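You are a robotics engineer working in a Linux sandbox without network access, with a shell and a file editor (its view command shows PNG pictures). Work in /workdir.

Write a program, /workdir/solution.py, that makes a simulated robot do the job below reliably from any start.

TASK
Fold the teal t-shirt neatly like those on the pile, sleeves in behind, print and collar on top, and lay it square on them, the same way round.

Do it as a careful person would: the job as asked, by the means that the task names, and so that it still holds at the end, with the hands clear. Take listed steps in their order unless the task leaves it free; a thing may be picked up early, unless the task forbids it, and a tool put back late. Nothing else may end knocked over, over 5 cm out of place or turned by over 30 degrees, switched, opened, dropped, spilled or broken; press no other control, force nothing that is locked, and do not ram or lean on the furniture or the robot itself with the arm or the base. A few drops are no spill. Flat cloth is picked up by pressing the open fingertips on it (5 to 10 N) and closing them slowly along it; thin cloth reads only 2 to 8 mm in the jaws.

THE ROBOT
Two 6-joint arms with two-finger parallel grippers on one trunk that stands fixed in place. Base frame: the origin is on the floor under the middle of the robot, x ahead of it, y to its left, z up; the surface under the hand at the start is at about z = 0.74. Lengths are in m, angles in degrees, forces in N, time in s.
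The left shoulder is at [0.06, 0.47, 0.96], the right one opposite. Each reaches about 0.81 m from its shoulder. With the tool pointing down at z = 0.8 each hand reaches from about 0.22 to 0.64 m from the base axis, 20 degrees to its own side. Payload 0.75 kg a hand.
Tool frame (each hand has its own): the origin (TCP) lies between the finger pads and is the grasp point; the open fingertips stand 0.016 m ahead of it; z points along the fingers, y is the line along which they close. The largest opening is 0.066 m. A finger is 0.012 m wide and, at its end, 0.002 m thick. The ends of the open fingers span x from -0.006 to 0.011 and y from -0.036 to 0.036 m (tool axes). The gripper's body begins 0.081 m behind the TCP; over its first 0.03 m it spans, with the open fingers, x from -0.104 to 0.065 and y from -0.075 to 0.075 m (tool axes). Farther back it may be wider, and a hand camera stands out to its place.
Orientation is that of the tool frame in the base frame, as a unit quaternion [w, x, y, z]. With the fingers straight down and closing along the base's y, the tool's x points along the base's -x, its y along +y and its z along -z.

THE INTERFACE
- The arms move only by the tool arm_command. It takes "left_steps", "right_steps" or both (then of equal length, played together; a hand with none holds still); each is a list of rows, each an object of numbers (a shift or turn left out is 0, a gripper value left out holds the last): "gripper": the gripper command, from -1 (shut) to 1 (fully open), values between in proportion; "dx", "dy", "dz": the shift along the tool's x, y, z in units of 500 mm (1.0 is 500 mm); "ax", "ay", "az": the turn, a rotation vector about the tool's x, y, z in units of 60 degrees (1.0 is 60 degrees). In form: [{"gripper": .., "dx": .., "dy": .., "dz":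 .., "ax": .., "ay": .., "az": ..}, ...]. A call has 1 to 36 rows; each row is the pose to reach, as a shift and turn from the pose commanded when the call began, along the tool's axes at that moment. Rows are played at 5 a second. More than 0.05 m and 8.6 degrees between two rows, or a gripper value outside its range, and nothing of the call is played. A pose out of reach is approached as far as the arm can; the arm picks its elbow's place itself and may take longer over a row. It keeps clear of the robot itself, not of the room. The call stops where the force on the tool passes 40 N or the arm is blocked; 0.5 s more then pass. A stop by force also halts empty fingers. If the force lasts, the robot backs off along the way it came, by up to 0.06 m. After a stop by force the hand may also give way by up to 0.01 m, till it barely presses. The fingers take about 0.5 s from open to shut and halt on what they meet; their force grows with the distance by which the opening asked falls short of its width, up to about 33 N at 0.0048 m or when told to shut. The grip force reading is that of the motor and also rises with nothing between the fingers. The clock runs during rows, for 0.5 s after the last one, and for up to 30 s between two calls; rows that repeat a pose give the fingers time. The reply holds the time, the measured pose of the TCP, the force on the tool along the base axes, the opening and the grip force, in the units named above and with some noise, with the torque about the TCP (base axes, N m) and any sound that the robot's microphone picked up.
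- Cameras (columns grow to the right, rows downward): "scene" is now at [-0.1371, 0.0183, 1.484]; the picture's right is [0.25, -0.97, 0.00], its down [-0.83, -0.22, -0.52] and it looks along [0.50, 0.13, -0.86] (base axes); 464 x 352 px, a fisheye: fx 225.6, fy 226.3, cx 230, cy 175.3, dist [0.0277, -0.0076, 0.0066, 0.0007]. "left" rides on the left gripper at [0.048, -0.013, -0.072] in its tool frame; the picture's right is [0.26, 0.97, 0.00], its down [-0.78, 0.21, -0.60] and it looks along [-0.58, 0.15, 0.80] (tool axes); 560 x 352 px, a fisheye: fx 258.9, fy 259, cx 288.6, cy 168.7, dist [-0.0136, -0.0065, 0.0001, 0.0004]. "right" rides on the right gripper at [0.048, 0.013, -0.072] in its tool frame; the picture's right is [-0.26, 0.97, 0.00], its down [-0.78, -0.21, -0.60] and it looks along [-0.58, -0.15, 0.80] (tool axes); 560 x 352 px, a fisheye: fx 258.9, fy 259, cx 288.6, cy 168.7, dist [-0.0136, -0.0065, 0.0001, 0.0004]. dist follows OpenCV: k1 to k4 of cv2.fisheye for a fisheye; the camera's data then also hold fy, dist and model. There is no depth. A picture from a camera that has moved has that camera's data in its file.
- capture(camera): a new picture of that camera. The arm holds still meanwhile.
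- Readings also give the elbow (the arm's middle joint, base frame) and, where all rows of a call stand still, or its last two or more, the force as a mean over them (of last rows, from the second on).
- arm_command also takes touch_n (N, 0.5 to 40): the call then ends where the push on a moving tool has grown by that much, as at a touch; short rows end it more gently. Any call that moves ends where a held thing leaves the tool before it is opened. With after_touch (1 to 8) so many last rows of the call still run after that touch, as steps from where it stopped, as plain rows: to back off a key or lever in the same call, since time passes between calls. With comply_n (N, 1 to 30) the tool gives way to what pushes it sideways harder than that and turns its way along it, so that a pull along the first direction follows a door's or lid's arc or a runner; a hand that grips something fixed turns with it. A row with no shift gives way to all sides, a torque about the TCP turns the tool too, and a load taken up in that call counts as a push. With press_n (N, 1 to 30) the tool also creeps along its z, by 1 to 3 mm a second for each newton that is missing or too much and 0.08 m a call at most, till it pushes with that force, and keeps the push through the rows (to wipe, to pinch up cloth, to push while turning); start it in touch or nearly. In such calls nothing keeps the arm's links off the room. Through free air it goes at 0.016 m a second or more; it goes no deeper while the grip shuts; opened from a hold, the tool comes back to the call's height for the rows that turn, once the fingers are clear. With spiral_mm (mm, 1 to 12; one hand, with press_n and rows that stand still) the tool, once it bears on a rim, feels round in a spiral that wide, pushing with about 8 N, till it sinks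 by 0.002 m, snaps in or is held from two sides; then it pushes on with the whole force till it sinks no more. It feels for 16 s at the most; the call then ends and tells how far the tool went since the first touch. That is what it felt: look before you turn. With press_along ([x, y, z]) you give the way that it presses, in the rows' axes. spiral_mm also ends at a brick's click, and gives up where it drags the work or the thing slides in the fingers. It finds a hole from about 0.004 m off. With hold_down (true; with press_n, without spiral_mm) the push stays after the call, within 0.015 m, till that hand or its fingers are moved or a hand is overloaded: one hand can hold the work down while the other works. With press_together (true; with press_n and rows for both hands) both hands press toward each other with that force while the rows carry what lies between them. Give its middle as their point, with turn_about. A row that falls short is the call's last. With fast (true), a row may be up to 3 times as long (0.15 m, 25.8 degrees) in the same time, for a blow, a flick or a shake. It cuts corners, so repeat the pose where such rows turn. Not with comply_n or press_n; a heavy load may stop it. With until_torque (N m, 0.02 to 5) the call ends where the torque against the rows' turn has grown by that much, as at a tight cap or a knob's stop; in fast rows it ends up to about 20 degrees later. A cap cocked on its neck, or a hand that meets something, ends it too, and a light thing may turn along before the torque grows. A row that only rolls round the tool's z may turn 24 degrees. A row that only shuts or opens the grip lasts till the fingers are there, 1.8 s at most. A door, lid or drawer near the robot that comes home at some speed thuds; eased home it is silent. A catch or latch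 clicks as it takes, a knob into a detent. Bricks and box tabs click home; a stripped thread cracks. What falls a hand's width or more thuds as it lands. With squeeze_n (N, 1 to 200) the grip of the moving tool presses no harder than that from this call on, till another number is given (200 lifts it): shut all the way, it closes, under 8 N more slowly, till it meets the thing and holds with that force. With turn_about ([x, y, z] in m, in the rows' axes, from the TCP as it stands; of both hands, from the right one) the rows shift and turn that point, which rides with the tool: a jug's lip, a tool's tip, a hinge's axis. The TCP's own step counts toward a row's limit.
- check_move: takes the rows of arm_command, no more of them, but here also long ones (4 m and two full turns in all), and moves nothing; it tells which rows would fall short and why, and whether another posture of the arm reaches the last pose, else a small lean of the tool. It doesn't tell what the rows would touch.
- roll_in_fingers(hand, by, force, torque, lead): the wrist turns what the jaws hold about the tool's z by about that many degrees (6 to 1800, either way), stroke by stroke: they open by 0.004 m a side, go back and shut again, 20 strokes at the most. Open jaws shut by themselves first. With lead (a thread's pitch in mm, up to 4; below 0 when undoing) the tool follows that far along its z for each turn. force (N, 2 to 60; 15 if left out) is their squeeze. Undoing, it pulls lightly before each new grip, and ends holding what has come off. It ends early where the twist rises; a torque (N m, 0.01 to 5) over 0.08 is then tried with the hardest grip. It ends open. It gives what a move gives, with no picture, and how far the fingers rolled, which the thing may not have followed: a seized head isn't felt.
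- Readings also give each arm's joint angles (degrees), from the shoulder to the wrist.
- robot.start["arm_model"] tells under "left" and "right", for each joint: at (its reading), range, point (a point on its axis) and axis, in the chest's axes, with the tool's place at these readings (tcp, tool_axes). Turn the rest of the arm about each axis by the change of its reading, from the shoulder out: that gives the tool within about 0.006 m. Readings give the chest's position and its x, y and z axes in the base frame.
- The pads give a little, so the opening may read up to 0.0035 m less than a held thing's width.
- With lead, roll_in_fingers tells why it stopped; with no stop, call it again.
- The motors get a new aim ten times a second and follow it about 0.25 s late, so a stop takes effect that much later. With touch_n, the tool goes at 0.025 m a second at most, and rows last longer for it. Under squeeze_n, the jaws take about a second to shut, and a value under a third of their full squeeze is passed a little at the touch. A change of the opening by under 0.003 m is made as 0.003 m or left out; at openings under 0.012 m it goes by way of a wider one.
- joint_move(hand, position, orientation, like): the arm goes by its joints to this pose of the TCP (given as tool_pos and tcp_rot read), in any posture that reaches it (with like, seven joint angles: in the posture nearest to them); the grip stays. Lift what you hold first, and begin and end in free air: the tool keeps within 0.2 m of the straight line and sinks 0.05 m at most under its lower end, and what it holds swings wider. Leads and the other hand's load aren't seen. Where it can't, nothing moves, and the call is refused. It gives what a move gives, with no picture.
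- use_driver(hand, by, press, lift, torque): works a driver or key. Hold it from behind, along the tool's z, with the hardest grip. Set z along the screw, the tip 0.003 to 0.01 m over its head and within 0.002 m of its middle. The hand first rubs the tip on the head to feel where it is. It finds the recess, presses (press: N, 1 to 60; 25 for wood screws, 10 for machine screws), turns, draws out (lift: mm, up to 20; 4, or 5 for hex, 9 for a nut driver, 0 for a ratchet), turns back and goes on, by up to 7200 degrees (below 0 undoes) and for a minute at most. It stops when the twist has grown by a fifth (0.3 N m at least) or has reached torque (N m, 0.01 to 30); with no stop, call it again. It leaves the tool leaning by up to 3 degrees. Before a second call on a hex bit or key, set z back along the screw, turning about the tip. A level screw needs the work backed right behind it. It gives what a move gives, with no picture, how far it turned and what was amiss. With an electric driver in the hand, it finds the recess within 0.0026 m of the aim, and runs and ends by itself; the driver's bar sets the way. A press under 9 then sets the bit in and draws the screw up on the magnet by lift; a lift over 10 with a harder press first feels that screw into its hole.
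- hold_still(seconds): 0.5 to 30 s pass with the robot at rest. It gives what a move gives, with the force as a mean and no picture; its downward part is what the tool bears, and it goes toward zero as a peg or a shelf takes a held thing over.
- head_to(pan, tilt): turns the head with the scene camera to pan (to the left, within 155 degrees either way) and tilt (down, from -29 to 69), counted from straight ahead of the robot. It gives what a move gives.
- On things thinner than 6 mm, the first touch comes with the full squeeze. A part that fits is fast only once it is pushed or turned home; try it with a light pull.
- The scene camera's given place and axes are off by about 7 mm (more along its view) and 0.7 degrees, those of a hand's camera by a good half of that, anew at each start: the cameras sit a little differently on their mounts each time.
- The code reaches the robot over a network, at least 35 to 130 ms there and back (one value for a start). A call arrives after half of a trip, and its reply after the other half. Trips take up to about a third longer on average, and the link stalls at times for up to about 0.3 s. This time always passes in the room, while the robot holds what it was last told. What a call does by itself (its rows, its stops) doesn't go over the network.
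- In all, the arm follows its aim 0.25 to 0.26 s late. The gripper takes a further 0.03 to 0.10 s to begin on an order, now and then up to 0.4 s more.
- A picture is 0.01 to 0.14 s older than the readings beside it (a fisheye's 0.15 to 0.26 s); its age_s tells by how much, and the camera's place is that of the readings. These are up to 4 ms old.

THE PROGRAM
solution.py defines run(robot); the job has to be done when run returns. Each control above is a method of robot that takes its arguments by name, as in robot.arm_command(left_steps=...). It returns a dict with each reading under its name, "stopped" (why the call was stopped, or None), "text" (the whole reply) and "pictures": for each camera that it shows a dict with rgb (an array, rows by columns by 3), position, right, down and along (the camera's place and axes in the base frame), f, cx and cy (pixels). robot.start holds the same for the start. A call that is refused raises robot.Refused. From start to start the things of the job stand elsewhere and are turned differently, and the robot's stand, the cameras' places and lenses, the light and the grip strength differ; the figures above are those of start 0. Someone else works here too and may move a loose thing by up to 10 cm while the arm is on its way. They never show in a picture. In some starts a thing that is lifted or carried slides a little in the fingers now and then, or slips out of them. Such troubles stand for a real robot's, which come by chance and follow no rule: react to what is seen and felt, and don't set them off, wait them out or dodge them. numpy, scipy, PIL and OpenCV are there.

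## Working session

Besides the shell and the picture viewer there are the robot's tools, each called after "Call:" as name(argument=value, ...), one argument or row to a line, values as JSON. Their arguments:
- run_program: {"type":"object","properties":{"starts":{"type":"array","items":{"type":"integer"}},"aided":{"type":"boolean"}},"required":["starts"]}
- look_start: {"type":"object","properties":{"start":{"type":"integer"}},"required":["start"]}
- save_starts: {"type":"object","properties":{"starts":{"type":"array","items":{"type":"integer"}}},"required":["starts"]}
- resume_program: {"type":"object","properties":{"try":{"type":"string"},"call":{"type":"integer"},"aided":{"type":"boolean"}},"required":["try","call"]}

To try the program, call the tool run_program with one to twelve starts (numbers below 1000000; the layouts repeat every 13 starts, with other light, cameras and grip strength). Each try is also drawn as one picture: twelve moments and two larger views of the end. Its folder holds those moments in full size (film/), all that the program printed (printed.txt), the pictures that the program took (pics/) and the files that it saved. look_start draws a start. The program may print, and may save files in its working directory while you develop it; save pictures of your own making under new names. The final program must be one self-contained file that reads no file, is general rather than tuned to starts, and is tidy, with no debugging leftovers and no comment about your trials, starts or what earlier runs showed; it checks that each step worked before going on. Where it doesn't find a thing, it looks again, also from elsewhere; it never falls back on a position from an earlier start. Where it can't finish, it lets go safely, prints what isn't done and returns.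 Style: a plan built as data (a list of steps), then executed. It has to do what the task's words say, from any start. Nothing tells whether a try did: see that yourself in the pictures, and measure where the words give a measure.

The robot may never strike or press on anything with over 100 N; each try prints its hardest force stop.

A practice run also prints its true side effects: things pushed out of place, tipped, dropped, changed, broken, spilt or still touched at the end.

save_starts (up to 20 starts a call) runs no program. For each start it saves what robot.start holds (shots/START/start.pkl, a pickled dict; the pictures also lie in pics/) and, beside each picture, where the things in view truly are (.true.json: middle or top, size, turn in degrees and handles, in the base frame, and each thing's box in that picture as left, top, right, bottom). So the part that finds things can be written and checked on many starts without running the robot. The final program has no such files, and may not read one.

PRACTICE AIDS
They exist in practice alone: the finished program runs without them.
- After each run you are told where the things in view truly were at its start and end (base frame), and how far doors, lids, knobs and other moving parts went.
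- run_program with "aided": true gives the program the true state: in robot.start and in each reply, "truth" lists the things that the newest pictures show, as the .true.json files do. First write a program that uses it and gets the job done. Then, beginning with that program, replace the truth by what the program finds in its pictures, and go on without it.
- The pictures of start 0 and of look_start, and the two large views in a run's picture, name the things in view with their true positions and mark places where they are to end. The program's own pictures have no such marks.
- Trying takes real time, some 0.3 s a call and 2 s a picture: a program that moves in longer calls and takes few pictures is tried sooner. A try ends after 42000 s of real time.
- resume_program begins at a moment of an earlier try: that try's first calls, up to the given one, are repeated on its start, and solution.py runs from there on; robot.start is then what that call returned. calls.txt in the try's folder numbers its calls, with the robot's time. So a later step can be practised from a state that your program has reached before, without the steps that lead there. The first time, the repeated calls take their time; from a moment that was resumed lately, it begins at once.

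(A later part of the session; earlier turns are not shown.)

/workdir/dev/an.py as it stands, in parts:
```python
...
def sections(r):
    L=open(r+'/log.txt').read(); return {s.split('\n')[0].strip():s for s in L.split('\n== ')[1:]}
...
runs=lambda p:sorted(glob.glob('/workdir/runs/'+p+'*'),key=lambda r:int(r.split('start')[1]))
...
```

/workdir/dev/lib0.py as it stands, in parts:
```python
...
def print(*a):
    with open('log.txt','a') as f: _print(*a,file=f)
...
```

View /workdir/dev/t.png

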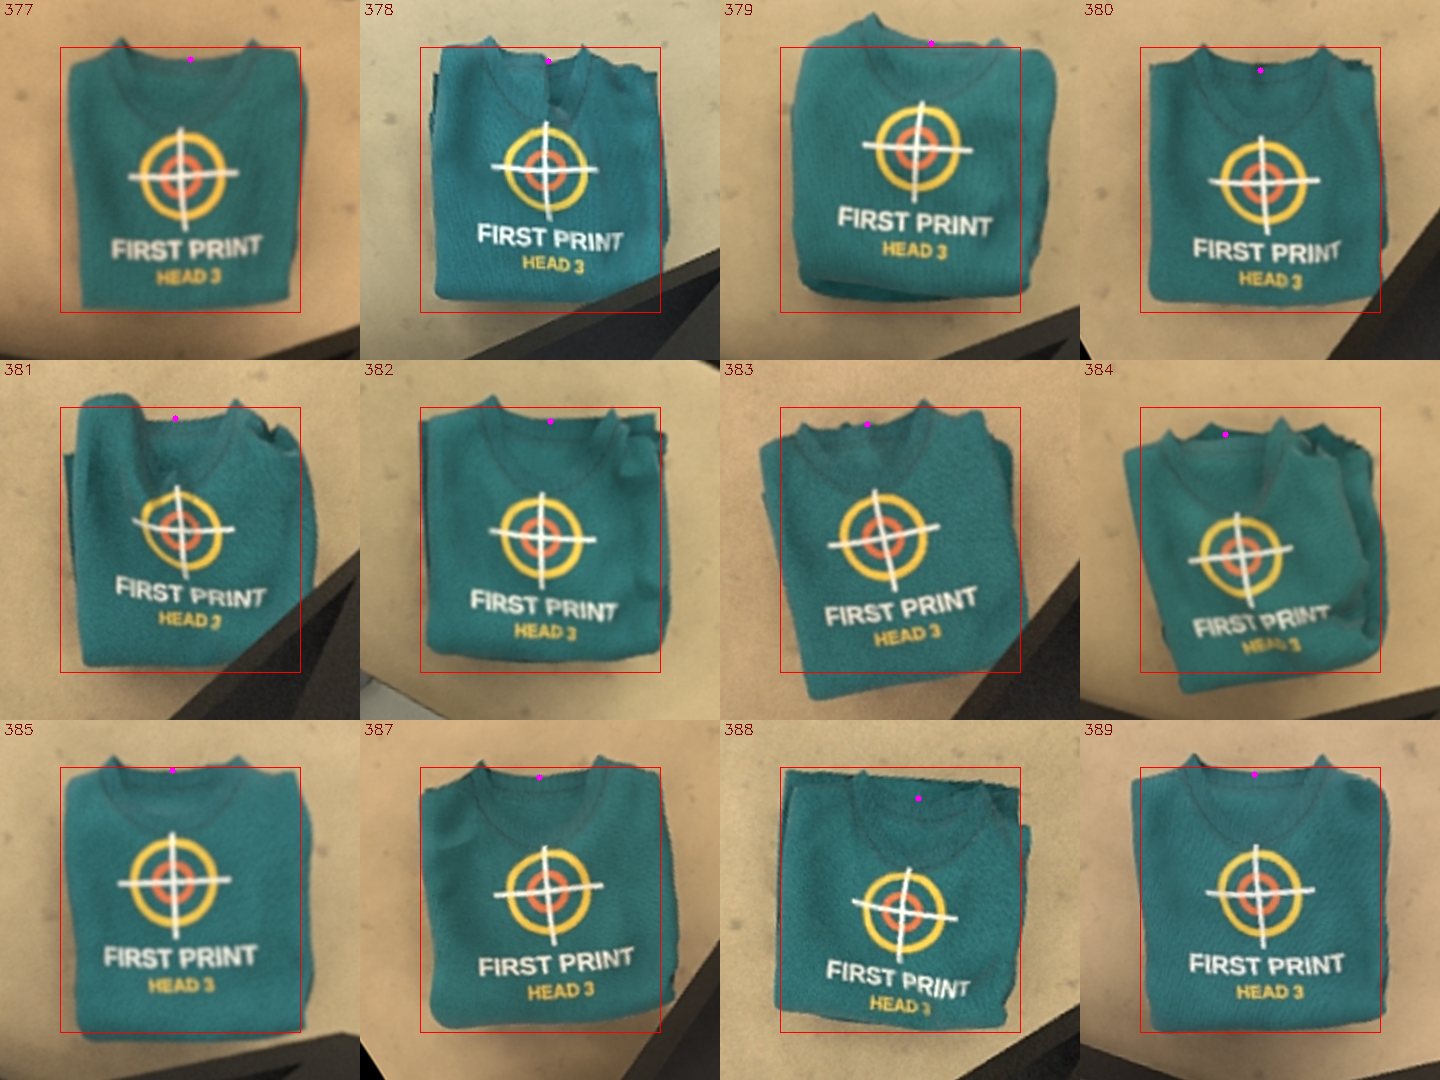

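```bash
cd /workdir; ls runs/034_start384 runs/034_start384/pics; cut -c1-150 runs/034_start384/calls.txt | head -100; cat dev/su.py dev/du.py
```

```text
runs/034_start384:
calls.txt
film
film.png
pics
printed.txt
solution.py

runs/034_start384/pics:
000_left.json
000_left.png
000_right.json
000_right.png
000_scene.json
000_scene.png
003_scene.json
003_scene.png
005_scene.json
005_scene.png
014_scene.json
014_scene.png
016_scene.json
016_scene.png
018_scene.json
018_scene.png
028_scene.json
028_scene.png
030_scene.json
030_scene.png
041_scene.json
041_scene.png
043_scene.json
043_scene.png
049_scene.json
049_scene.png
051_scene.json
051_scene.png
079_scene.json
079_scene.png
081_scene.json
081_scene.png
086_scene.json
086_scene.png
088_scene.json
088_scene.png
092_scene.json
092_scene.png
094_scene.json
094_scene.png
101_scene.json
101_scene.png
105_scene.json
105_scene.png
107_right.json
107_right.png
1 2.5 s arm_command
2 3.8 s head_to
3 3.9 s capture
4 8.0 s arm_command
5 8.1 s capture
6 9.1 s arm_command
7 9.9 s arm_command
8 10.6 s arm_command
9 11.4 s arm_command
10 16.0 s arm_command
11 21.4 s arm_command
12 21.4 s capture
13 22.7 s arm_command
14 22.8 s capture
15 24.8 s arm_command
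16 24.8 s capture
17 25.9 s arm_command
18 26.6 s arm_command
19 27.4 s arm_command
20 31.1 s arm_command
21 38.4 s arm_command
22 39.8 s arm_command
23 42.0 s arm_command
24 42.0 s capture
25 45.5 s arm_command
26 45.5 s capture
27 46.6 s arm_command
28 47.4 s arm_command
29 48.1 s arm_command
30 49.5 s arm_command
31 55.1 s arm_command
32 56.0 s arm_command
33 57.4 s arm_command
34 62.5 s arm_command
35 62.6 s capture
36 65.2 s arm_command
37 65.3 s capture
38 66.3 s arm_command
39 67.0 s arm_command
40 71.1 s arm_command
41 73.3 s arm_command
42 73.3 s capture
43 76.1 s arm_command
44 76.1 s capture
45 77.2 s arm_command
46 77.9 s arm_command
47 78.8 s arm_command
48 79.6 s arm_command
49 81.5 s arm_command
50 83.0 s arm_command
51 84.2 s arm_command
52 85.2 s arm_command
53 85.9 s arm_command
54 86.7 s arm_command
55 88.1 s arm_command
56 89.0 s arm_command
57 89.8 s arm_command
58 90.7 s arm_command
59 91.5 s arm_command
60 92.3 s arm_command
61 93.0 s arm_command
62 94.9 s arm_command
63 100.1 s arm_command
64 101.1 s arm_command
65 102.5 s arm_command
66 106.2 s arm_command
67 106.2 s capture
68 110.8 s arm_command
69 110.8 s capture
70 111.9 s arm_command
71 114.8 s arm_command
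72 118.2 s arm_command
73 118.4 s capture
74 122.2 s arm_command
75 122.2 s capture
76 123.2 s arm_command
77 124.3 s arm_command
78 127.7 s arm_command
79 127.7 s capture
80 130.9 s arm_command
81 130.9 s capture
82 132.0 s arm_command
83 132.7 s arm_command
84 133.5 s arm_command
85 135.4 s arm_command
86 139.5 s arm_command
87 139.6 s capture
88 141.0 s arm_command
89 142.6 s arm_command
90 143.7 s arm_command
91 143.8 s capture
92 148.8 s arm_command
93 148.8 s capture
import sys,glob,os,json,numpy as np,cv2
from geo import *
# su.py RUN res idx:xc:yc:h ...: n-th scene pictures of unaided runs (0 = first look), one column a run
res=float(sys.argv[2]); cols=[]
for r in sorted(glob.glob(f'../runs/{sys.argv[1]}*'),key=lambda r:int(r.split('start')[1])):
    s=r.split('start')[1]
    if os.environ.get('S') and s not in os.environ['S'].split(','): continue
    fs=sorted(glob.glob(r+'/pics/*_scene.png'))[1:]; col=[]; w=float(os.environ.get('W',0.15))
    for spec in sys.argv[3:]:
        i,x,y,h=map(float,spec.split(':')); i=int(i); im=top(load(fs[min(i,len(fs)-1)]),0.755,(x-h,x+h),(y-w,y+w),res)[:,:int(2*w/res)-1]
        col.append(np.clip(im*(235/np.percentile(im,97)),0,255).astype(np.uint8))
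    cv2.putText(col[0],s,(3,14),0,0.5,(120,0,0)); cols.append(np.vstack(col))
save('t.png',np.hstack(cols))
import sys,glob,os,json,numpy as np,cv2
src=open('fu.py').read().split('cols=int')[0]; exec(src)
res=0.0021; rows=[]
def rect(c,ctr,a,z,us,vs):
    u=np.array([np.cos(a),np.sin(a),0]); v=np.array([-u[1],u[0],0]); gu=np.arange(*us,-res); gv=np.arange(*vs,-res)
    uv=project(c,np.array([*ctr,z])+gu[:,None,None]*u+gv[None,:,None]*v).astype(np.float32); return cv2.remap(c['rgb'],uv[...,0],uv[...,1],cv2.INTER_CUBIC)
for s in sys.argv[2].split(','):
    r=glob.glob(f'../runs/{sys.argv[1]}_start{s}')[0]; x,y,a=PILES[int(s)%13]; a=np.radians(a+90); fs=sorted(glob.glob(r+'/pics/*_scene.png')); o=[]
    for f,z,us,vs in ((fs[-4],0.76,(0.36,-0.14),(0.39,-0.14)),(fs[-2],0.82,(0.2,-0.14),(0.39,-0.14))):
        im=rect(load(f),(x,y),a,z,us,vs); im=np.clip(im*(225/np.percentile(im,97)),0,255).astype(np.uint8)
        px=lambda u,v:(int((vs[0]-v)/res),int((us[0]-u)/res)); cv2.rectangle(im,px(0.0995,0.09),px(-0.0995,-0.09),(255,0,0),1); o.append(im)
    cv2.putText(o[0],s,(3,14),0,0.5,(120,0,0)); rows.append(np.vstack(o))
n=6; rows+=[rows[0]*0]*(-len(rows)%n)
save('t.png',np.vstack([np.hstack(rows[i:i+n]) for i in range(0,len(rows),n)]))
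```

```bash
cd /workdir/dev; S=378,379,381,383,384,388 W=0.14 python3 su.py 034 0.0011 9:0.435:0:0.22 11:0.54:0:0.14; python3 -c "
import cv2;im=cv2.imread('t.png');print(im.shape)"; cp t.png t2.png; python3 du.py 034 378,379,381,383,384,388; for s in 378; do awk '{printf "%s ", ($4=="capture"?"C":"a")}' ../runs/034_start$s/calls.txt; echo; done
```

```text
(655, 1518, 3)
a a C a C a a a a a a C a C a C a a a a a a a C a C a a a a a a a a C a C a a a a a a C a C a a a a a a a a a a a a a a a a a a a a a C a C a a a C a C a a a a a C a a a C a C 
```

View /workdir/dev/t2.png

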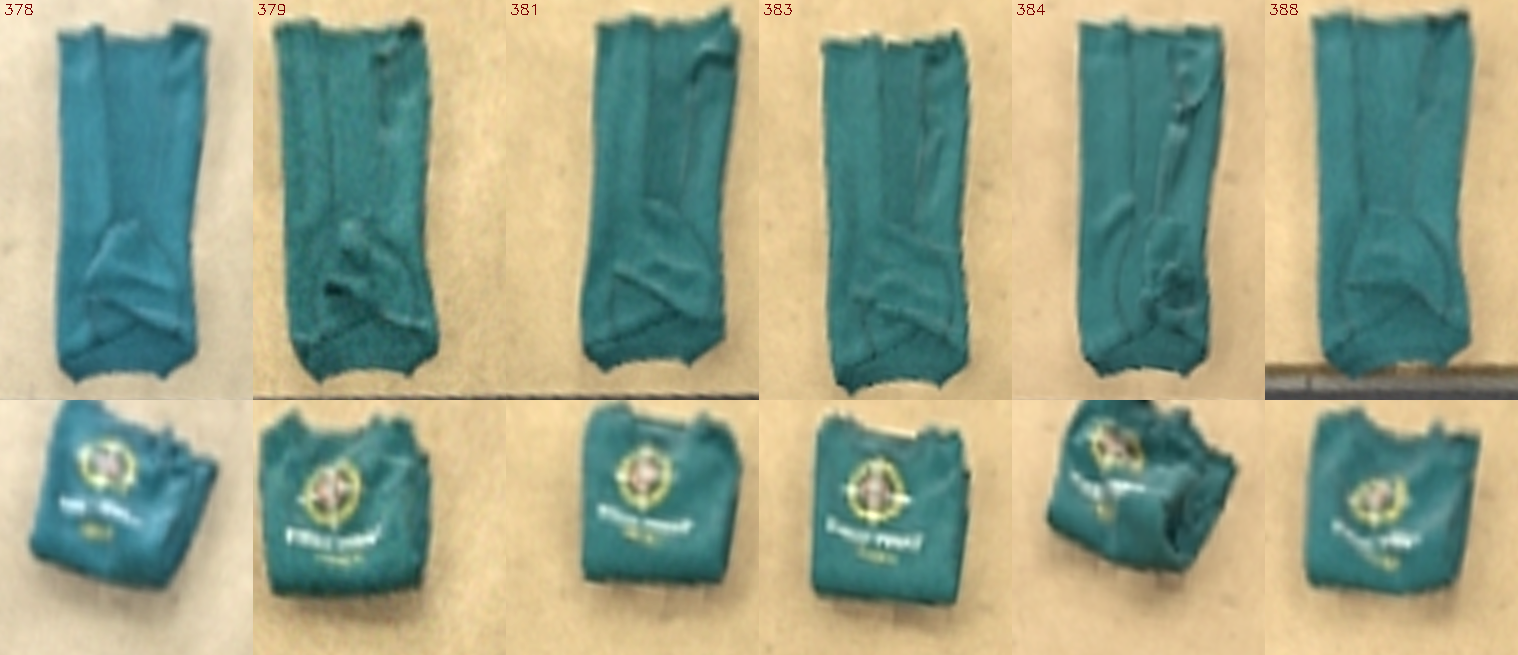

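View /workdir/dev/t.png

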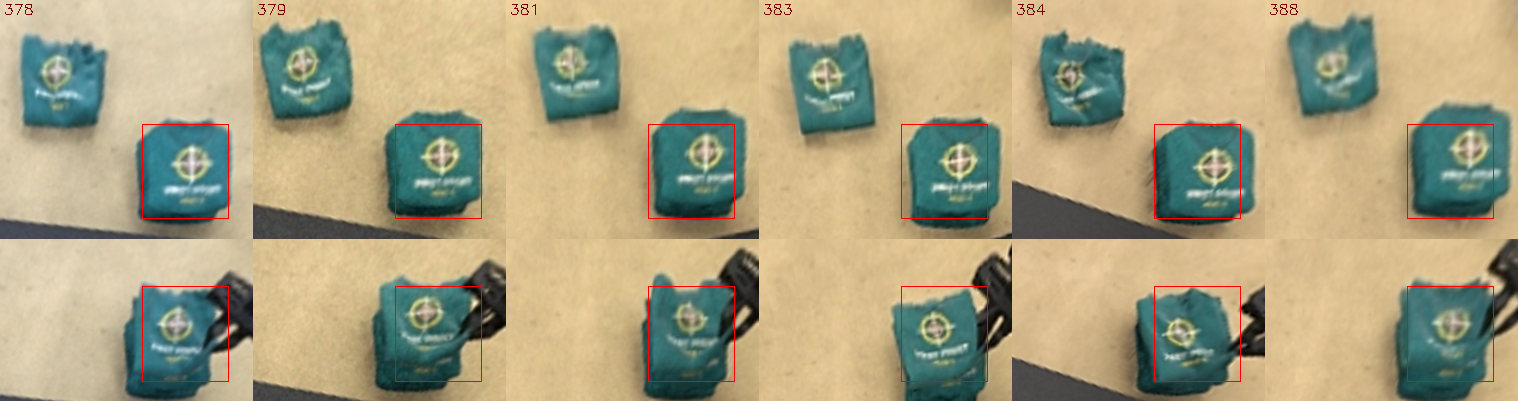

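```bash
cd /workdir; python3 - <<'E'
import glob,re
for R in ('024','027','034'):
    out=[]
    for r in sorted(glob.glob(f'runs/{R}_*')):
        s=''.join('C' if l.split()[3]=='capture' else 'a' for l in open(r+'/calls.txt') if len(l.split())>3)
        seg=[len(x) for x in s.split('C')]
        out.append(r[-3:]+':'+','.join(str(x) for x in seg if x>3))
    print(R,' | '.join(out))
for R in ('019','020','025','026'):
    out=[]
    for r in sorted(glob.glob(f'runs/{R}_*')):
        t=open(r+'/log.txt').read().split('== fold_half')[1].split('== bring')[0]
        ws=[]
        for l in t.split('\n'):
            if l.startswith(' t='):
                w=re.findall(r'([lr]) aim.*?w=([\d.]+)',l)
                if any(float(x)<0.015 for _,x in w): ws.append('/'.join(h+'%.1f'%(float(x)*1000) for h,x in w))
        out.append(r[-3:]+':'+' '.join(ws))
    print(R,' | '.join(out))
E
```

```text
024 312:7,6,7,6,10 | 313:6,6,7,5,8,4,5 | 314:6,6,8,6,8,4,6 | 315:6,7,8,5,9,4,5 | 316:6,6,9,5,7,4,5 | 317:8,7,8,5,8,4,5 | 318:6,7,8,7,8,4,5 | 319:6,8,8,6,9,4,5 | 320:6,6,8,6,8,4,6 | 322:5,7,8,6,7,4,4,5 | 323:6,6,8,6,8,4,5 | 324:6,6,7,7,8,4,5
027 351:5,7,8,5,8,6 | 352:6,6,7,5,8,5 | 353:5,6,8,5,8,5 | 354:5,8,8,5,16,5 | 355:5,6,9,6,7,5 | 356:6,7,8,4,8,5 | 357:6,7,8,5,8,6 | 358:6,7,8,4,9,5 | 360:5,6,8,6,8,5 | 361:5,6,7,5,7,5 | 362:6,7,8,4,8,5 | 363:5,7,8,5,8,6
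034 377:6,7,8,4,9,5 | 378:6,7,8,6,21,5 | 379:5,6,8,5,8,5 | 380:5,8,8,4,9,5 | 381:5,6,8,4,8,5 | 382:5,6,8,6,8,5 | 383:4,6,8,4,8,6 | 384:6,7,8,4,22,5 | 385:5,6,8,4,8,5 | 387:5,6,7,5,7,5 | 388:5,6,8,6,8,5 | 389:5,6,7,5,8,6
019 130:l3.7/r3.2 l3.5/r3.0 | 131:l3.2/r2.7 l2.9/r2.7 | 132:l2.8/r1.8 r3.6 l2.2/r3.2 | 133:l4.3/r3.8 l3.1/r3.6 | 134:l3.5/r5.7 l3.2/r3.0 | 135:l3.0/r5.1 l2.9/r4.8 | 136:l3.5/r5.1 l3.2/r4.8 | 137:l3.2/r3.2 l3.0/r2.8 | 138:l2.2/r3.4 l5.0 r3.1/l4.7 | 140:l4.3/r3.5 l3.8/r3.4 | 141:l4.0/r2.4 l3.7/r2.2 | 142:l3.5/r2.9 l3.5/r2.9Traceback (most recent call last):
  File "<stdin>", line 12, in <module>
IndexError: list index out of range
```

```bash
cd /workdir; python3 - <<'E'
import glob,re
for R in ('020','025','026'):
    out=[]
    for r in sorted(glob.glob(f'runs/{R}_*')):
        T=open(r+'/log.txt').read()
        if '== fold_half' not in T: continue
        t=T.split('== fold_half')[1].split('== bring')[0]
        ws=[]
        for l in t.split('\n'):
            if l.startswith(' t='):
                w=re.findall(r'([lr]) aim.*?w=([\d.]+)',l)
                if any(float(x)<0.015 for _,x in w): ws.append('/'.join(h+'%.1f'%(float(x)*1000) for h,x in w))
        out.append(r[-3:]+':'+' '.join(ws))
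    print(R,' | '.join(out))
E
cd dev; cat > ru.py <<'E'
import sys,glob,cv2,numpy as np
# ru.py RUN starts idx crop: raw scene pictures
rows=[]
for s in sys.argv[2].split(','):
    r=glob.glob(f'../runs/{sys.argv[1]}_start{s}')[0]; rows.append(cv2.imread(r+'/film.png'))
cv2.imwrite('t.png',np.vstack(rows))
E
ls ../runs/034_start384/film; python3 -c "
import cv2;print(cv2.imread('/workdir/runs/034_start384/film.png').shape)"
```

```text
020 143:l3.4/r4.0 l3.2/r3.8 | 144:l2.9/r2.9 l2.9/r2.5 | 145:l3.3/r2.6 l3.3/r2.6 | 146:l3.4/r3.4 l3.1/r3.1 | 147:l3.5/r4.6 l3.5/r5.8 l3.2/r5.2 | 148:l3.5/r3.0 l3.2/r2.5 | 149:l3.2/r4.0 l3.0/r4.0 | 150:l3.3/r3.3 l3.1/r3.1 | 151:l3.1/r5.6 l3.1/r5.1 | 154:l3.6/r3.5 l3.4/r3.4 | 155:l4.3/r3.3 l4.3/r3.3
025 325:l4.4/r3.2 l2.7/r3.2 | 326:l3.1/r3.4 l2.8/r3.4 | 327:l3.4/r3.6 l3.4/r3.4 | 328:l3.4/r3.6 l3.2/r3.4 | 329:l2.0/r4.2 l2.5 r3.6/l2.2 | 330:l3.4/r3.4 l3.4/r2.9 | 331:l3.4/r3.8 l3.4/r3.4 | 332:l2.2/r4.1 l3.1 r3.6/l2.9 | 334:l4.6/r4.6 l4.6/r4.3 | 335:l3.9/r2.9 l3.6/r2.6 | 336:l3.2/r4.6 l3.0/r4.5 | 337:l3.6/r3.5 l3.2/r3.4
026 338:l4.0/r3.7 l3.7/r3.7 | 339:l3.4/r4.3 l3.3/r4.1 | 340:l4.8/r5.4 l4.5/r4.6 | 341:l3.2/r3.2 l2.8/r3.2 | 342:l3.4/r2.5 l3.4/r2.2 | 343:l3.5/r3.2 l3.5/r3.2 | 344:l3.1/r4.2 l2.9/r4.2 | 345:l1.8/r4.1 l2.3 r3.9/l1.8 | 346:l3.5/r3.9 l3.5/r3.7 | 348:l3.4/r4.0 l3.4/r3.7 | 349:l3.4/r3.6 l4.7/r3.1 l3.4/r2.9 | 350:l4.4/r5.4 l4.4/r4.8
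00_0s.png
01_16s.png
02_23s.png
03_38s.png
04_55s.png
05_65s.png
06_82s.png
07_100s.png
08_111s.png
09_122s.png
10_140s.png
11_149s.png
(1000, 1280, 3)
```

```bash
cd /workdir/dev; ls ../runs/034_start378/film; awk 'NR>=42 && NR<=66{printf "%s:%s ", $1,$2}' ../runs/034_start378/calls.txt; python3 - <<'E'
import cv2,glob,numpy as np
ims=[]
for s,idx in (('384',(6,7)),('378',(6,7))):
    fs=sorted(glob.glob(f'../runs/034_start{s}/film/*.png'))
    ims.append(np.hstack([cv2.imread(fs[i]) for i in idx]))
im=np.vstack(ims); print(im.shape); cv2.imwrite('t.png',im)
E
```

```text
00_0s.png
01_16s.png
02_23s.png
03_39s.png
04_56s.png
05_66s.png
06_78s.png
07_87s.png
08_106s.png
09_122s.png
10_135s.png
11_144s.png
42:75.5 43:77.8 44:77.9 45:81.3 46:81.3 47:82.4 48:83.2 49:84.0 50:84.8 51:86.7 52:87.7 53:89.0 54:90.0 55:90.8 56:91.6 57:93.2 58:94.7 59:95.5 60:96.5 61:97.3 62:98.1 63:100.0 64:105.2 65:106.2 66:107.8 (800, 1280, 3)
```

View /workdir/dev/t.png

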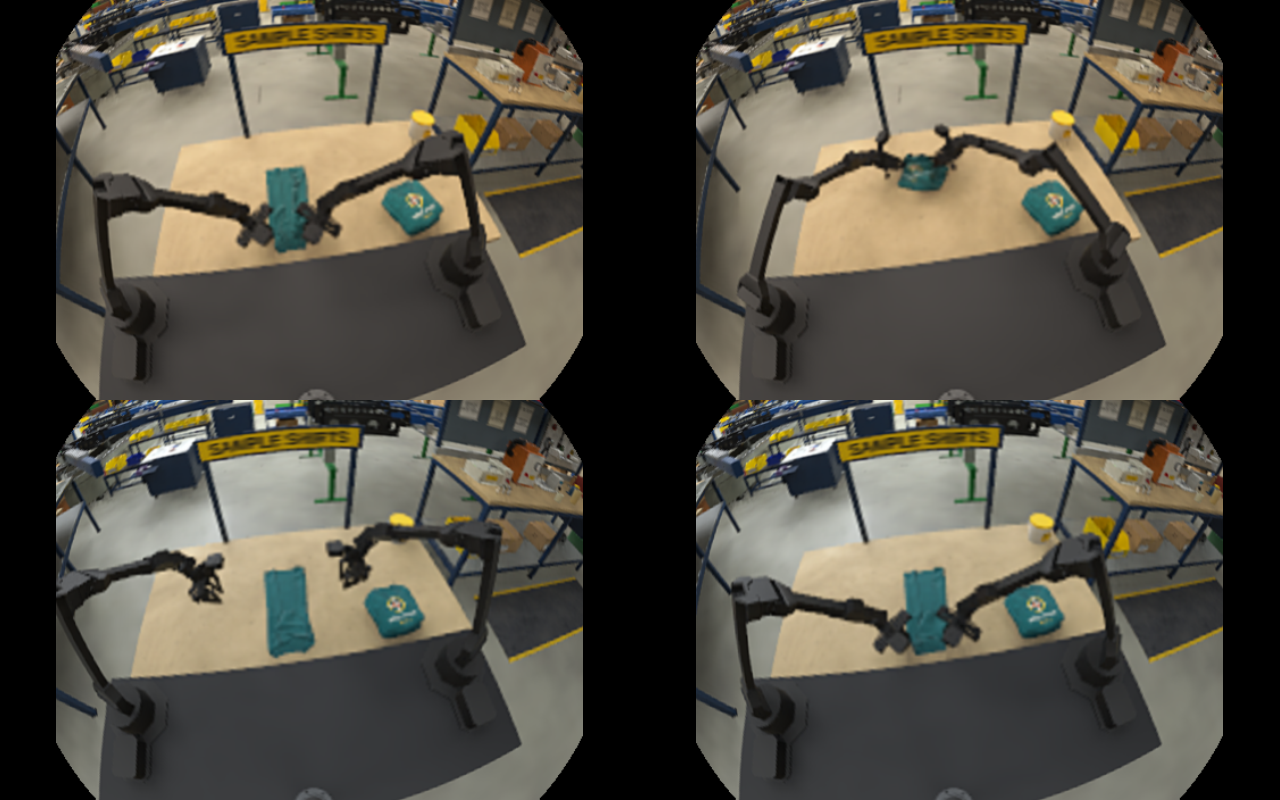

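```bash
cd /workdir/dev; cat pl.py; echo ------; cat pl2.py; echo -----; cat pl3.py; echo ----; cat an.py | head -20; cat geo.py
```

```text
import re,sys,numpy as np
from an import *
hd=lambda a:np.array([np.cos(np.radians(a)),np.sin(np.radians(a))])
rot=lambda a:np.array([hd(a),hd(a+90)])
def quad(T):
    c=np.array(eval(T))[:,:2]; return c
def orient(c,a):
    q=(rot(a)@(c-c.mean(0)).T).T; bl,br,tl,tr=[q[np.argmax(q@d)] for d in ([-1,1],[-1,-1],[1,1],[1,-1])]
    side=lambda p:np.degrees(np.arctan2(p[1],p[0]))
    return side(tl+tr-bl-br),side(bl+tl-br-tr)-90,br+rot(a)@c.mean(0)
rows=[]
for r in [r for p in sys.argv[1:] for r in runs(p)]:
    S=sections(r); L=open(r+'/log.txt').read()
    if 'draw_on_pile' not in S or 'DONE' not in S['draw_on_pile']: continue
    D=S['draw_on_pile']; x,y,a=map(float,re.findall(r'PILE (\S+) (\S+) (\S+)',L)[-1]); P=np.array([x,y]); Rd=rot(a+52); R=rot(a)
    pe=np.array(re.findall(r'pile xy=\((\S+),(\S+)\) yaw=(\S+)',S['bring_to_pile'])[-1],float)
    pre=(S['bring_to_pile']+D).split('PIC scene')
    T=re.findall(r'TRUTH .*? corners (\[\[.*?\]\]) mid (\[.*?\])',S['bring_to_pile']+D.split('w=0.00')[0])[-1]; c0=quad(T[0]); m0=np.array(eval(T[1]))[:2]
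    T=re.findall(r'TRUTH .*? corners (\[\[.*?\]\]) mid (\[.*?\])',D)[-1]; c1=quad(T[0]); m1=np.array(eval(T[1]))[:2]
    A=re.findall(r'r aim=\[(.*?)\] h=(\S+) err=\[(.*?)\] Fz=\S+ w=(0\.00\d+)',D); A=[(np.array(p.split(),float)+np.array(e.split(),float)[:2]/1000,float(w)) for p,h,e,w in A]
    b,e=A[-3][0],A[-1][0]; y0=orient(c0,a+8); y1=orient(c1,a)
    pr=re.findall(r'perr \[(.*?)\] (\S+)',D)
    v0=m0-b; v1=m1-e; ang=lambda v:np.degrees(np.arctan2(v[1],v[0]))-a
    row=dict(n=int(r.split('start')[1]),w=A[-3][1]*1e3,pile_lat=(Rd@(pe[:2]-P))[1]*1e3,pile_al=(Rd@(pe[:2]-P))[0]*1e3,pile_yaw=pe[2]-a,yaw0=8+(y0[0]+y0[1])/2,m0_lat=(Rd@(m0-P))[1]*1e3,b_lat=(Rd@(b-P))[1]*1e3,len0=np.linalg.norm(v0)*1e3,ang0=ang(v0),e_lat=(Rd@(e-P))[1]*1e3,len1=np.linalg.norm(v1)*1e3,ang1=ang(v1),yaw1=(y1[0]+y1[1])/2,lat=(Rd@(m1-P))[1]*1e3,al=(Rd@(m1-P))[0]*1e3,p_lat=(Rd@np.array(pr[0][0].split(),float))[1]*1e3,p_yaw=float(pr[-1][1]))
    rows.append(row)
print(*[k.rjust(8) for k in rows[0]])
for r in rows: print(*[f'{v:8.0f}' for v in r.values()])
M=np.array([list(r.values()) for r in rows]); print(*[f'{v:8.1f}' for v in M.mean(0)]); print(*[f'{v:8.1f}' for v in M.std(0)])
K=list(rows[0]); C=np.corrcoef(M.T)
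for k in ('lat','yaw1','al','ang1'): print(*[f'{v:8.2f}' for v in C[K.index(k)]],k)
------
import re,sys,numpy as np
from an import *
hd=lambda a:np.array([np.cos(np.radians(a)),np.sin(np.radians(a))])
rot=lambda a:np.array([hd(a),hd(a+90)])
rows=[]
for r in [r for p in sys.argv[1:] for r in runs(p)]:
    S=sections(r); L=open(r+'/log.txt').read()
    if 'draw_on_pile' not in S or 'DONE' not in S['draw_on_pile']: continue
    D=S['draw_on_pile']; x,y,a=map(float,re.findall(r'PILE (\S+) (\S+) (\S+)',L)[-1]); P=np.array([x,y]); Rd=rot(a+52); R=rot(a)
    T=re.findall(r'TRUTH .*? corners (\[\[.*?\]\]) mid (\[.*?\])',D)[-1]; q=(np.array(eval(T[0]))[:,:2]-P)@R.T; n=R@(truth(D)[1][:2]-P)
    bl,br,tl,tr=[q[np.argmax(q@d)] for d in ([-1,1],[-1,-1],[1,1],[1,-1])]
    box=np.array([((bl[0]+br[0])/2-0.003+n[0]+0.010)/2,q[:,1].mean()])
    A=re.findall(r'r aim=\[(.*?)\] h=(\S+) err=\[(.*?)\] Fz=\S+ w=(0\.00\d+)',D); A=[np.array(p.split(),float) for p,h,e,w in A]; lack=np.linalg.norm(A[-1]-A[-2])
    pr=re.findall(r'perr \[(.*?)\] (\S+)',D); d=done(S['bring_to_pile'])
    rows.append(dict(n=int(r.split('start')[1])/1e3,bottom=(bl[0]+br[0])/2,neck=n[0],left=(bl[1]+tl[1])/2,right=(br[1]+tr[1])/2,box_u=box[0],box_v=box[1],box_al=(Rd@box)[0],box_lat=(Rd@box)[1],lack=lack,ff_al=(Rd@box)[0]+lack,p_end=(Rd@np.array(pr[-1][0].split(),float))[0],estlen=d[7],estw=2*d[3]))
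print(*[k.rjust(8) for k in rows[0]]); M=np.array([list(r.values()) for r in rows])*1e3
for m in M: print(*[f'{v:8.0f}' for v in m])
print(*[f'{v:8.1f}' for v in M.mean(0)]); print(*[f'{v:8.1f}' for v in M.std(0)])
K=list(rows[0]); C=np.corrcoef(M.T)
for k in ('box_al','ff_al','box_lat'): print(*[f'{v:8.2f}' for v in C[K.index(k)]],k)
print(np.polyfit(M[:,K.index('lack')],M[:,K.index('ff_al')],1))
-----
import sys,io,contextlib
with contextlib.redirect_stdout(io.StringIO()): exec(open('pl.py').read())
F=[]
for row in rows:
    r=[r for p in sys.argv[1:] for r in runs(p) if r.endswith('start%d'%row['n'])][0]; S=sections(r); L=open(r+'/log.txt').read()
    d=done(S['bring_to_pile']); st=done(S['turn_strip']); h=done(S['fold_half']); a=float(re.findall(r'PILE \S+ \S+ (\S+)',L)[-1])
    co=np.array(re.findall(r'corner \[(.*?)\] \[(.*?)\]',S['draw_on_pile'])[-1][1].split(),float); co=rot(d[2]+42)@co*1e3
    off=np.array(re.findall(r'OFF (\S+) (\S+)',L)[0],float)*1e3 if 'OFF' in L else np.zeros(2)
    F.append(dict(stw=st[3]*2e3,stfl=st[5]*1e3,w=d[3]*2e3,ln=d[7]*1e3,hw=h[3]*2e3,hl=h[7]*1e3,hyaw=h[2],yaw=d[2]-a,co_in=co[0],co_lat=co[1],off_in=off[0],off_lat=off[1],pile=a,ang=row['ang0']-row['yaw0'],len0=row['len0'],y0=row['yaw0'],m0=row['m0_lat']))
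X=np.array([list(f.values()) for f in F]); print(' '*8,*[k.rjust(7) for k in F[0]]); print('mean    ',*[f'{v:7.1f}' for v in X.mean(0)]); print('sd      ',*[f'{v:7.1f}' for v in X.std(0)])
for k in ('yaw1','p_yaw','lat','ang1'):
    y=np.array([r[k] for r in rows]); print(k.ljust(8),*[f'{np.corrcoef(x,y)[0,1]:7.2f}' for x in X.T])
----
import glob,re,sys,numpy as np
np.set_printoptions(suppress=True,linewidth=200)
def sections(r):
    L=open(r+'/log.txt').read(); return {s.split('\n')[0].strip():s for s in L.split('\n== ')[1:]}
def truth(s,i=-1):
    T=re.findall(r'TRUTH (\[\[.*?\]\]) (\[.*?\]) top (\S+)',s)[i]; return np.array(eval(T[0])),np.array(eval(T[1])),float(T[2])
def done(s):
    m=re.findall(r'DONE xy=\((\S+),(\S+)\) yaw=(\S+) l=(\S+) r=(\S+) fl=(\S+) fr=(\S+) len=(\S+)',s)
    return np.array(m[-1],float) if m else None
def pics(r):
    out=[]; step=None
    for l in open(r+'/log.txt'):
        if l.startswith('=='): step=l.split()[1]
        if l.startswith('PIC scene'): out.append((step,l.split()[3]))
    return list(zip(out,sorted(glob.glob(r+'/pics/*_scene.png'))[1:]))
runs=lambda p:sorted(glob.glob('/workdir/runs/'+p+'*'),key=lambda r:int(r.split('start')[1]))
mm=lambda a:np.round(np.array(a)*1000).astype(int)
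if __name__=='__main__':
  for r in runs(sys.argv[1]):
    S=sections(r); out=[r.split('start')[1]]
import numpy as np, cv2, pickle, json
def project(cam,P):
    P=np.asarray(P,float); d=P-np.asarray(cam['position'])
    x=d@np.asarray(cam['right']);y=d@np.asarray(cam['down']);z=d@np.asarray(cam['along'])
    r=np.hypot(x,y)+1e-12; th=np.arctan2(r,z); k=cam['dist']
    t=th*(1+k[0]*th**2+k[1]*th**4+k[2]*th**6+k[3]*th**8)
    return np.stack([cam['cx']+cam['f']*t*x/r,cam['cy']+cam['fy']*t*y/r],-1)
def top(cam,z=0.742,xr=(0.1,0.9),yr=(-0.7,0.5),res=0.001):
    xs=np.arange(xr[1],xr[0],-res);ys=np.arange(yr[1],yr[0],-res)
    X,Y=np.meshgrid(xs,ys,indexing='ij')
    uv=project(cam,np.stack([X,Y,np.full_like(X,z)],-1)).astype(np.float32)
    return cv2.remap(cam['rgb'],uv[...,0],uv[...,1],cv2.INTER_CUBIC)
def grid(im,xr=(0.1,0.9),yr=(-0.7,0.5),res=0.001,step=0.1):
    im=im.copy()
    for x in np.arange(np.ceil(xr[0]/step)*step,xr[1],step):
        r=int((xr[1]-x)/res); cv2.line(im,(0,r),(im.shape[1],r),(255,255,255),1); cv2.putText(im,f'{x:.2f}',(0,r-2),0,0.4,(255,0,0))
    for y in np.arange(np.ceil(yr[0]/step)*step,yr[1],step):
        c=int((yr[1]-y)/res); cv2.line(im,(c,0),(c,im.shape[0]),(255,255,255),1); cv2.putText(im,f'{y:.2f}',(c+2,12),0,0.4,(255,0,0))
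    return im
def load(path):
    from PIL import Image
    c=json.load(open(path.replace('.png','.json'))); c['rgb']=np.array(Image.open(path).convert('RGB')); return c
def save(p,im):
    cv2.imwrite(p,im[...,::-1] if im.ndim==3 else im)
```

```bash
cd /workdir/dev; python3 pl.py 020 025 026 | (head -1; tail -6); python3 pl3.py 020 025 026; python3 pl2.py 025 026 | (head -1; tail -6)
```

```text
       n        w pile_lat  pile_al pile_yaw     yaw0   m0_lat    b_lat     len0     ang0    e_lat     len1     ang1     yaw1      lat       al    p_lat    p_yaw
             stw    stfl       w      ln      hw      hl    hyaw     yaw   co_in  co_lat  off_in off_lat    pile     ang    len0      y0      m0
mean       156.1   -12.8   166.6   170.6   173.0   167.5    -4.5     9.1    11.6    -7.4     0.0     0.0     3.3    55.6    82.0     6.8     0.3
sd           5.7    16.4     6.7     7.2     8.0     5.7     5.7     2.7     4.8     5.1     5.3     2.9    17.0     4.2     9.3     2.9     8.7
yaw1        0.23   -0.21    0.01    0.22    0.07    0.19    0.14    0.46   -0.25    0.16   -0.24    0.29   -0.07   -0.57    0.53    0.48    0.37
p_yaw       0.16   -0.10   -0.02   -0.03    0.04    0.16    0.01    0.33   -0.12    0.36   -0.43    0.09   -0.14   -0.50    0.31    0.22    0.32
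lat         0.25   -0.15    0.09   -0.12    0.20   -0.10   -0.09    0.17    0.03   -0.04   -0.16   -0.27   -0.09   -0.07    0.25    0.20    0.41
ang1        0.25   -0.10    0.28   -0.01    0.30    0.02   -0.02    0.08   -0.08   -0.05   -0.06   -0.23    0.04    0.12    0.27    0.17    0.25
       n   bottom     neck     left    right    box_u    box_v   box_al  box_lat     lack    ff_al    p_end   estlen     estw
```

```bash
cd /workdir/dev; python3 pl.py 020 025 026 > /tmp/o.txt; head -1 /tmp/o.txt; tail -6 /tmp/o.txt; python3 pl2.py 025 026 > /tmp/o2.txt; cat /tmp/o2.txt | cut -c1-82
```

```text
       n        w pile_lat  pile_al pile_yaw     yaw0   m0_lat    b_lat     len0     ang0    e_lat     len1     ang1     yaw1      lat       al    p_lat    p_yaw
   277.9      6.2      7.0     -6.6      0.6      6.8      0.3    -14.5     82.0     62.4     -2.3     85.0     55.3      0.5      2.8     -2.2      0.2      1.6
    88.0      1.6      4.5      4.3      1.0      2.9      8.7     10.6      9.3      4.7      5.7     10.5      3.3      4.7      7.1      6.5      9.5      5.8
   -0.31    -0.17     0.59    -0.19    -0.29     0.20     0.41     0.26     0.25     0.06     0.69     0.27     0.59     0.41     1.00     0.09     0.80     0.42 lat
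   -0.07    -0.21    -0.05    -0.33     0.24     0.48     0.37     0.32     0.53    -0.21    -0.01     0.57     0.50     1.00     0.41     0.43     0.24     0.59 yaw1
    0.32    -0.16     0.14    -0.26    -0.00     0.59     0.22    -0.04     0.21     0.27    -0.03     0.33     0.10     0.43     0.09     1.00    -0.07    -0.11 al
   -0.24    -0.21    -0.12    -0.17     0.29     0.17     0.25     0.03     0.27     0.22    -0.17     0.42     1.00     0.50     0.59     0.10     0.47     0.27 ang1
       n   bottom     neck     left    right    box_u    box_v   box_al  box_lat  
     325      -89       93       79      -87        6       -4       -1       -7  
     326      -89       90       92      -76        4        8        8        1  
     327      -88       91       81      -71        5        5        7       -2  
     328      -77       99       87      -84       15        2       13       -6  
     329      -92       78       82      -79       -3        1       -2        3  
     330      -77       95      103      -63       12       20       21       -9  
     331      -78       96       99      -60       12       19       21       10  
     332      -83       89       78      -88        7       -5       -2       -8  
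     334      -75      106       67      -89       19      -11        2      -22  
     335      -79       94       90      -63       11       13       16        7  
     336      -85       95       72      -75        9       -2        4       -8  
     337      -89       94       78      -85        6       -3       -1       -7  
     338      -86       90       94      -78        6        8        9       -2  
     339      -99       77      101      -65       -7       18       11       16  
     340      -76       99       89      -88       15        1        7      -13  
     341      -79       90       88      -78        9        5       10       -0  
     342      -70       81       90      -80        9        5       10       -2  
     343      -74      103       98      -80       18        9       12      -16  
     344      -79      100       83      -90       14       -3       10      -10  
     345      -72       98       67      -95       16      -14       -8      -20  
     346      -80       96       75      -82       11       -4        0      -12  
     348      -74       97       92      -73       15       10       18        2  
     349      -65       90       97      -77       16       10       18       -6  
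     350      -87       83      100      -82        1        9        9        2  
   337.3    -80.8     92.6     86.8    -78.8      9.4      4.0      8.1     -4.7  
     7.5      7.7      7.1     10.4      9.0      6.4      8.7      7.6      8.8  
    0.09     0.31     0.03     0.82     0.72     0.20     0.85     1.00     0.44  
   -0.16    -0.07    -0.13     0.49     0.38    -0.12     0.48     0.47     0.37  
   -0.15    -0.50    -0.69     0.57     0.72    -0.68     0.71     0.44     1.00  
[ 0.58597689 17.13087927]
```

```bash
cd /workdir/dev; cat > pe2.py <<'E'
import re,sys,numpy as np
from an import *
hd=lambda a:np.array([np.cos(np.radians(a)),np.sin(np.radians(a))]); rot=lambda a:np.array([hd(a),hd(a+90)])
D={}
for r in [r for p in sys.argv[1:] for r in runs(p)]:
    S=sections(r); L=open(r+'/log.txt').read()
    if 'bring_to_pile' not in S or 'DONE' not in S['bring_to_pile']: continue
    x,y,a=map(float,re.findall(r'PILE (\S+) (\S+) (\S+)',L)[-1])
    pe=np.array(re.findall(r'pile xy=\((\S+),(\S+)\) yaw=(\S+)',S['bring_to_pile'])[-1],float)
    cor=np.array(re.findall(r'cor \[(.*?)\] dz (\S+)',S['bring_to_pile'])[-1][0].split(),float)
    n=int(r.split('start')[1]); e=rot(a)@(pe[:2]-[x,y])*1e3
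    D.setdefault(n%13,[]).append([*e,pe[2]-a,*(pe[:2]-[x,y])*1e3,*cor*1e3,x,y,a])
res=[]
for k in sorted(D):
    M=np.array(D[k]); print(k,M[0,-3:],len(M),'uv',M[:,:3].mean(0).round(1),'sd',M[:,:3].std(0,ddof=1).round(1),'xy',M[:,3:5].mean(0).round(1)); res+=list(M-M.mean(0))
A=np.vstack(list(D.values())); res=np.array(res); print('all',A[:,:3].mean(0).round(1),A[:,:3].std(0).round(1),'within',res[:,:3].std(0).round(1)); print(np.corrcoef(res[:,3:7].T).round(2), res[:,5:7].std(0))
E
python3 pe2.py 017 018 019 020 025 026
```

```text
0 [ 0.344 -0.401 12.   ] 6 uv [-7.9  1.5  0.9] sd [4.1 3.  0.5] xy [-8.  -0.2]
1 [ 0.348 -0.386  6.   ] 5 uv [-9.8  2.   0.2] sd [4.3 6.3 0.9] xy [-10.   1.]
2 [ 0.357 -0.362 11.   ] 6 uv [-11.6  -4.7   0.6] sd [3.  3.  0.6] xy [-10.5  -6.8]
3 [  0.453  -0.484 -22.   ] 6 uv [-8.8 -2.7  0.8] sd [5.5 2.7 1.4] xy [-9.2  0.8]
4 [  0.367  -0.467 -12.   ] 6 uv [-11.5   1.3  -0.1] sd [3.7 2.4 1.5] xy [-11.    3.7]
5 [ 0.38  -0.409 30.   ] 6 uv [-10.   -3.1   0.8] sd [2.5 3.  0.3] xy [-7.2 -7.7]
6 [  0.365  -0.437 -20.   ] 6 uv [-6.5 -6.1  1.4] sd [4.4 2.8 1.2] xy [-8.2 -3.5]
7 [ 0.346 -0.446 18.   ] 5 uv [-6.   3.   0.5] sd [5.1 4.5 0.7] xy [-6.6  1. ]
8 [ 0.363 -0.419 19.   ] 5 uv [-6.5 -1.1  0.7] sd [5.1 3.6 0.6] xy [-5.8 -3.2]
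9 [ 0.321 -0.411  4.   ] 1 uv [-0.1 -1.   2.1] sd [nan nan nan] xy [ 0. -1.]
10 [  0.351  -0.337 -24.   ] 5 uv [-13.8  -0.    0.1] sd [5.9 2.4 0.5] xy [-12.6   5.6]
11 [ 0.517 -0.494  0.   ] 6 uv [-10.7  -3.3  -0.1] sd [4.7 3.9 0.6] xy [-10.7  -3.3]
12 [ 0.337 -0.327 18.   ] 6 uv [-10.2   0.5   1.1] sd [3.3 3.3 0.8] xy [-9.8 -2.7]
all [-9.3 -1.2  0.6] [4.6 4.2 0.9] within [3.9 3.1 0.8]
[[ 1.   -0.16  0.38 -0.2 ]
 [-0.16  1.    0.09  0.04]
 [ 0.38  0.09  1.   -0.01]
 [-0.2   0.04 -0.01  1.  ]] [7.54921118 7.87116673]
numpy/_core/_methods.py:222: RuntimeWarning: Degrees of freedom <= 0 for slice
  ret = _var(a, axis=axis, dtype=dtype, out=out, ddof=ddof,
numpy/_core/_methods.py:211: RuntimeWarning: invalid value encountered in divide
  ret = um.true_divide(
```

```bash
cd /workdir/dev; S=378,379,381,384 W=0.23 python3 su.py 034 0.0013 3:0.46:0.02:0.25 5:0.45:0.02:0.19 7:0.51:0.02:0.12
```

```text
(no output)
```

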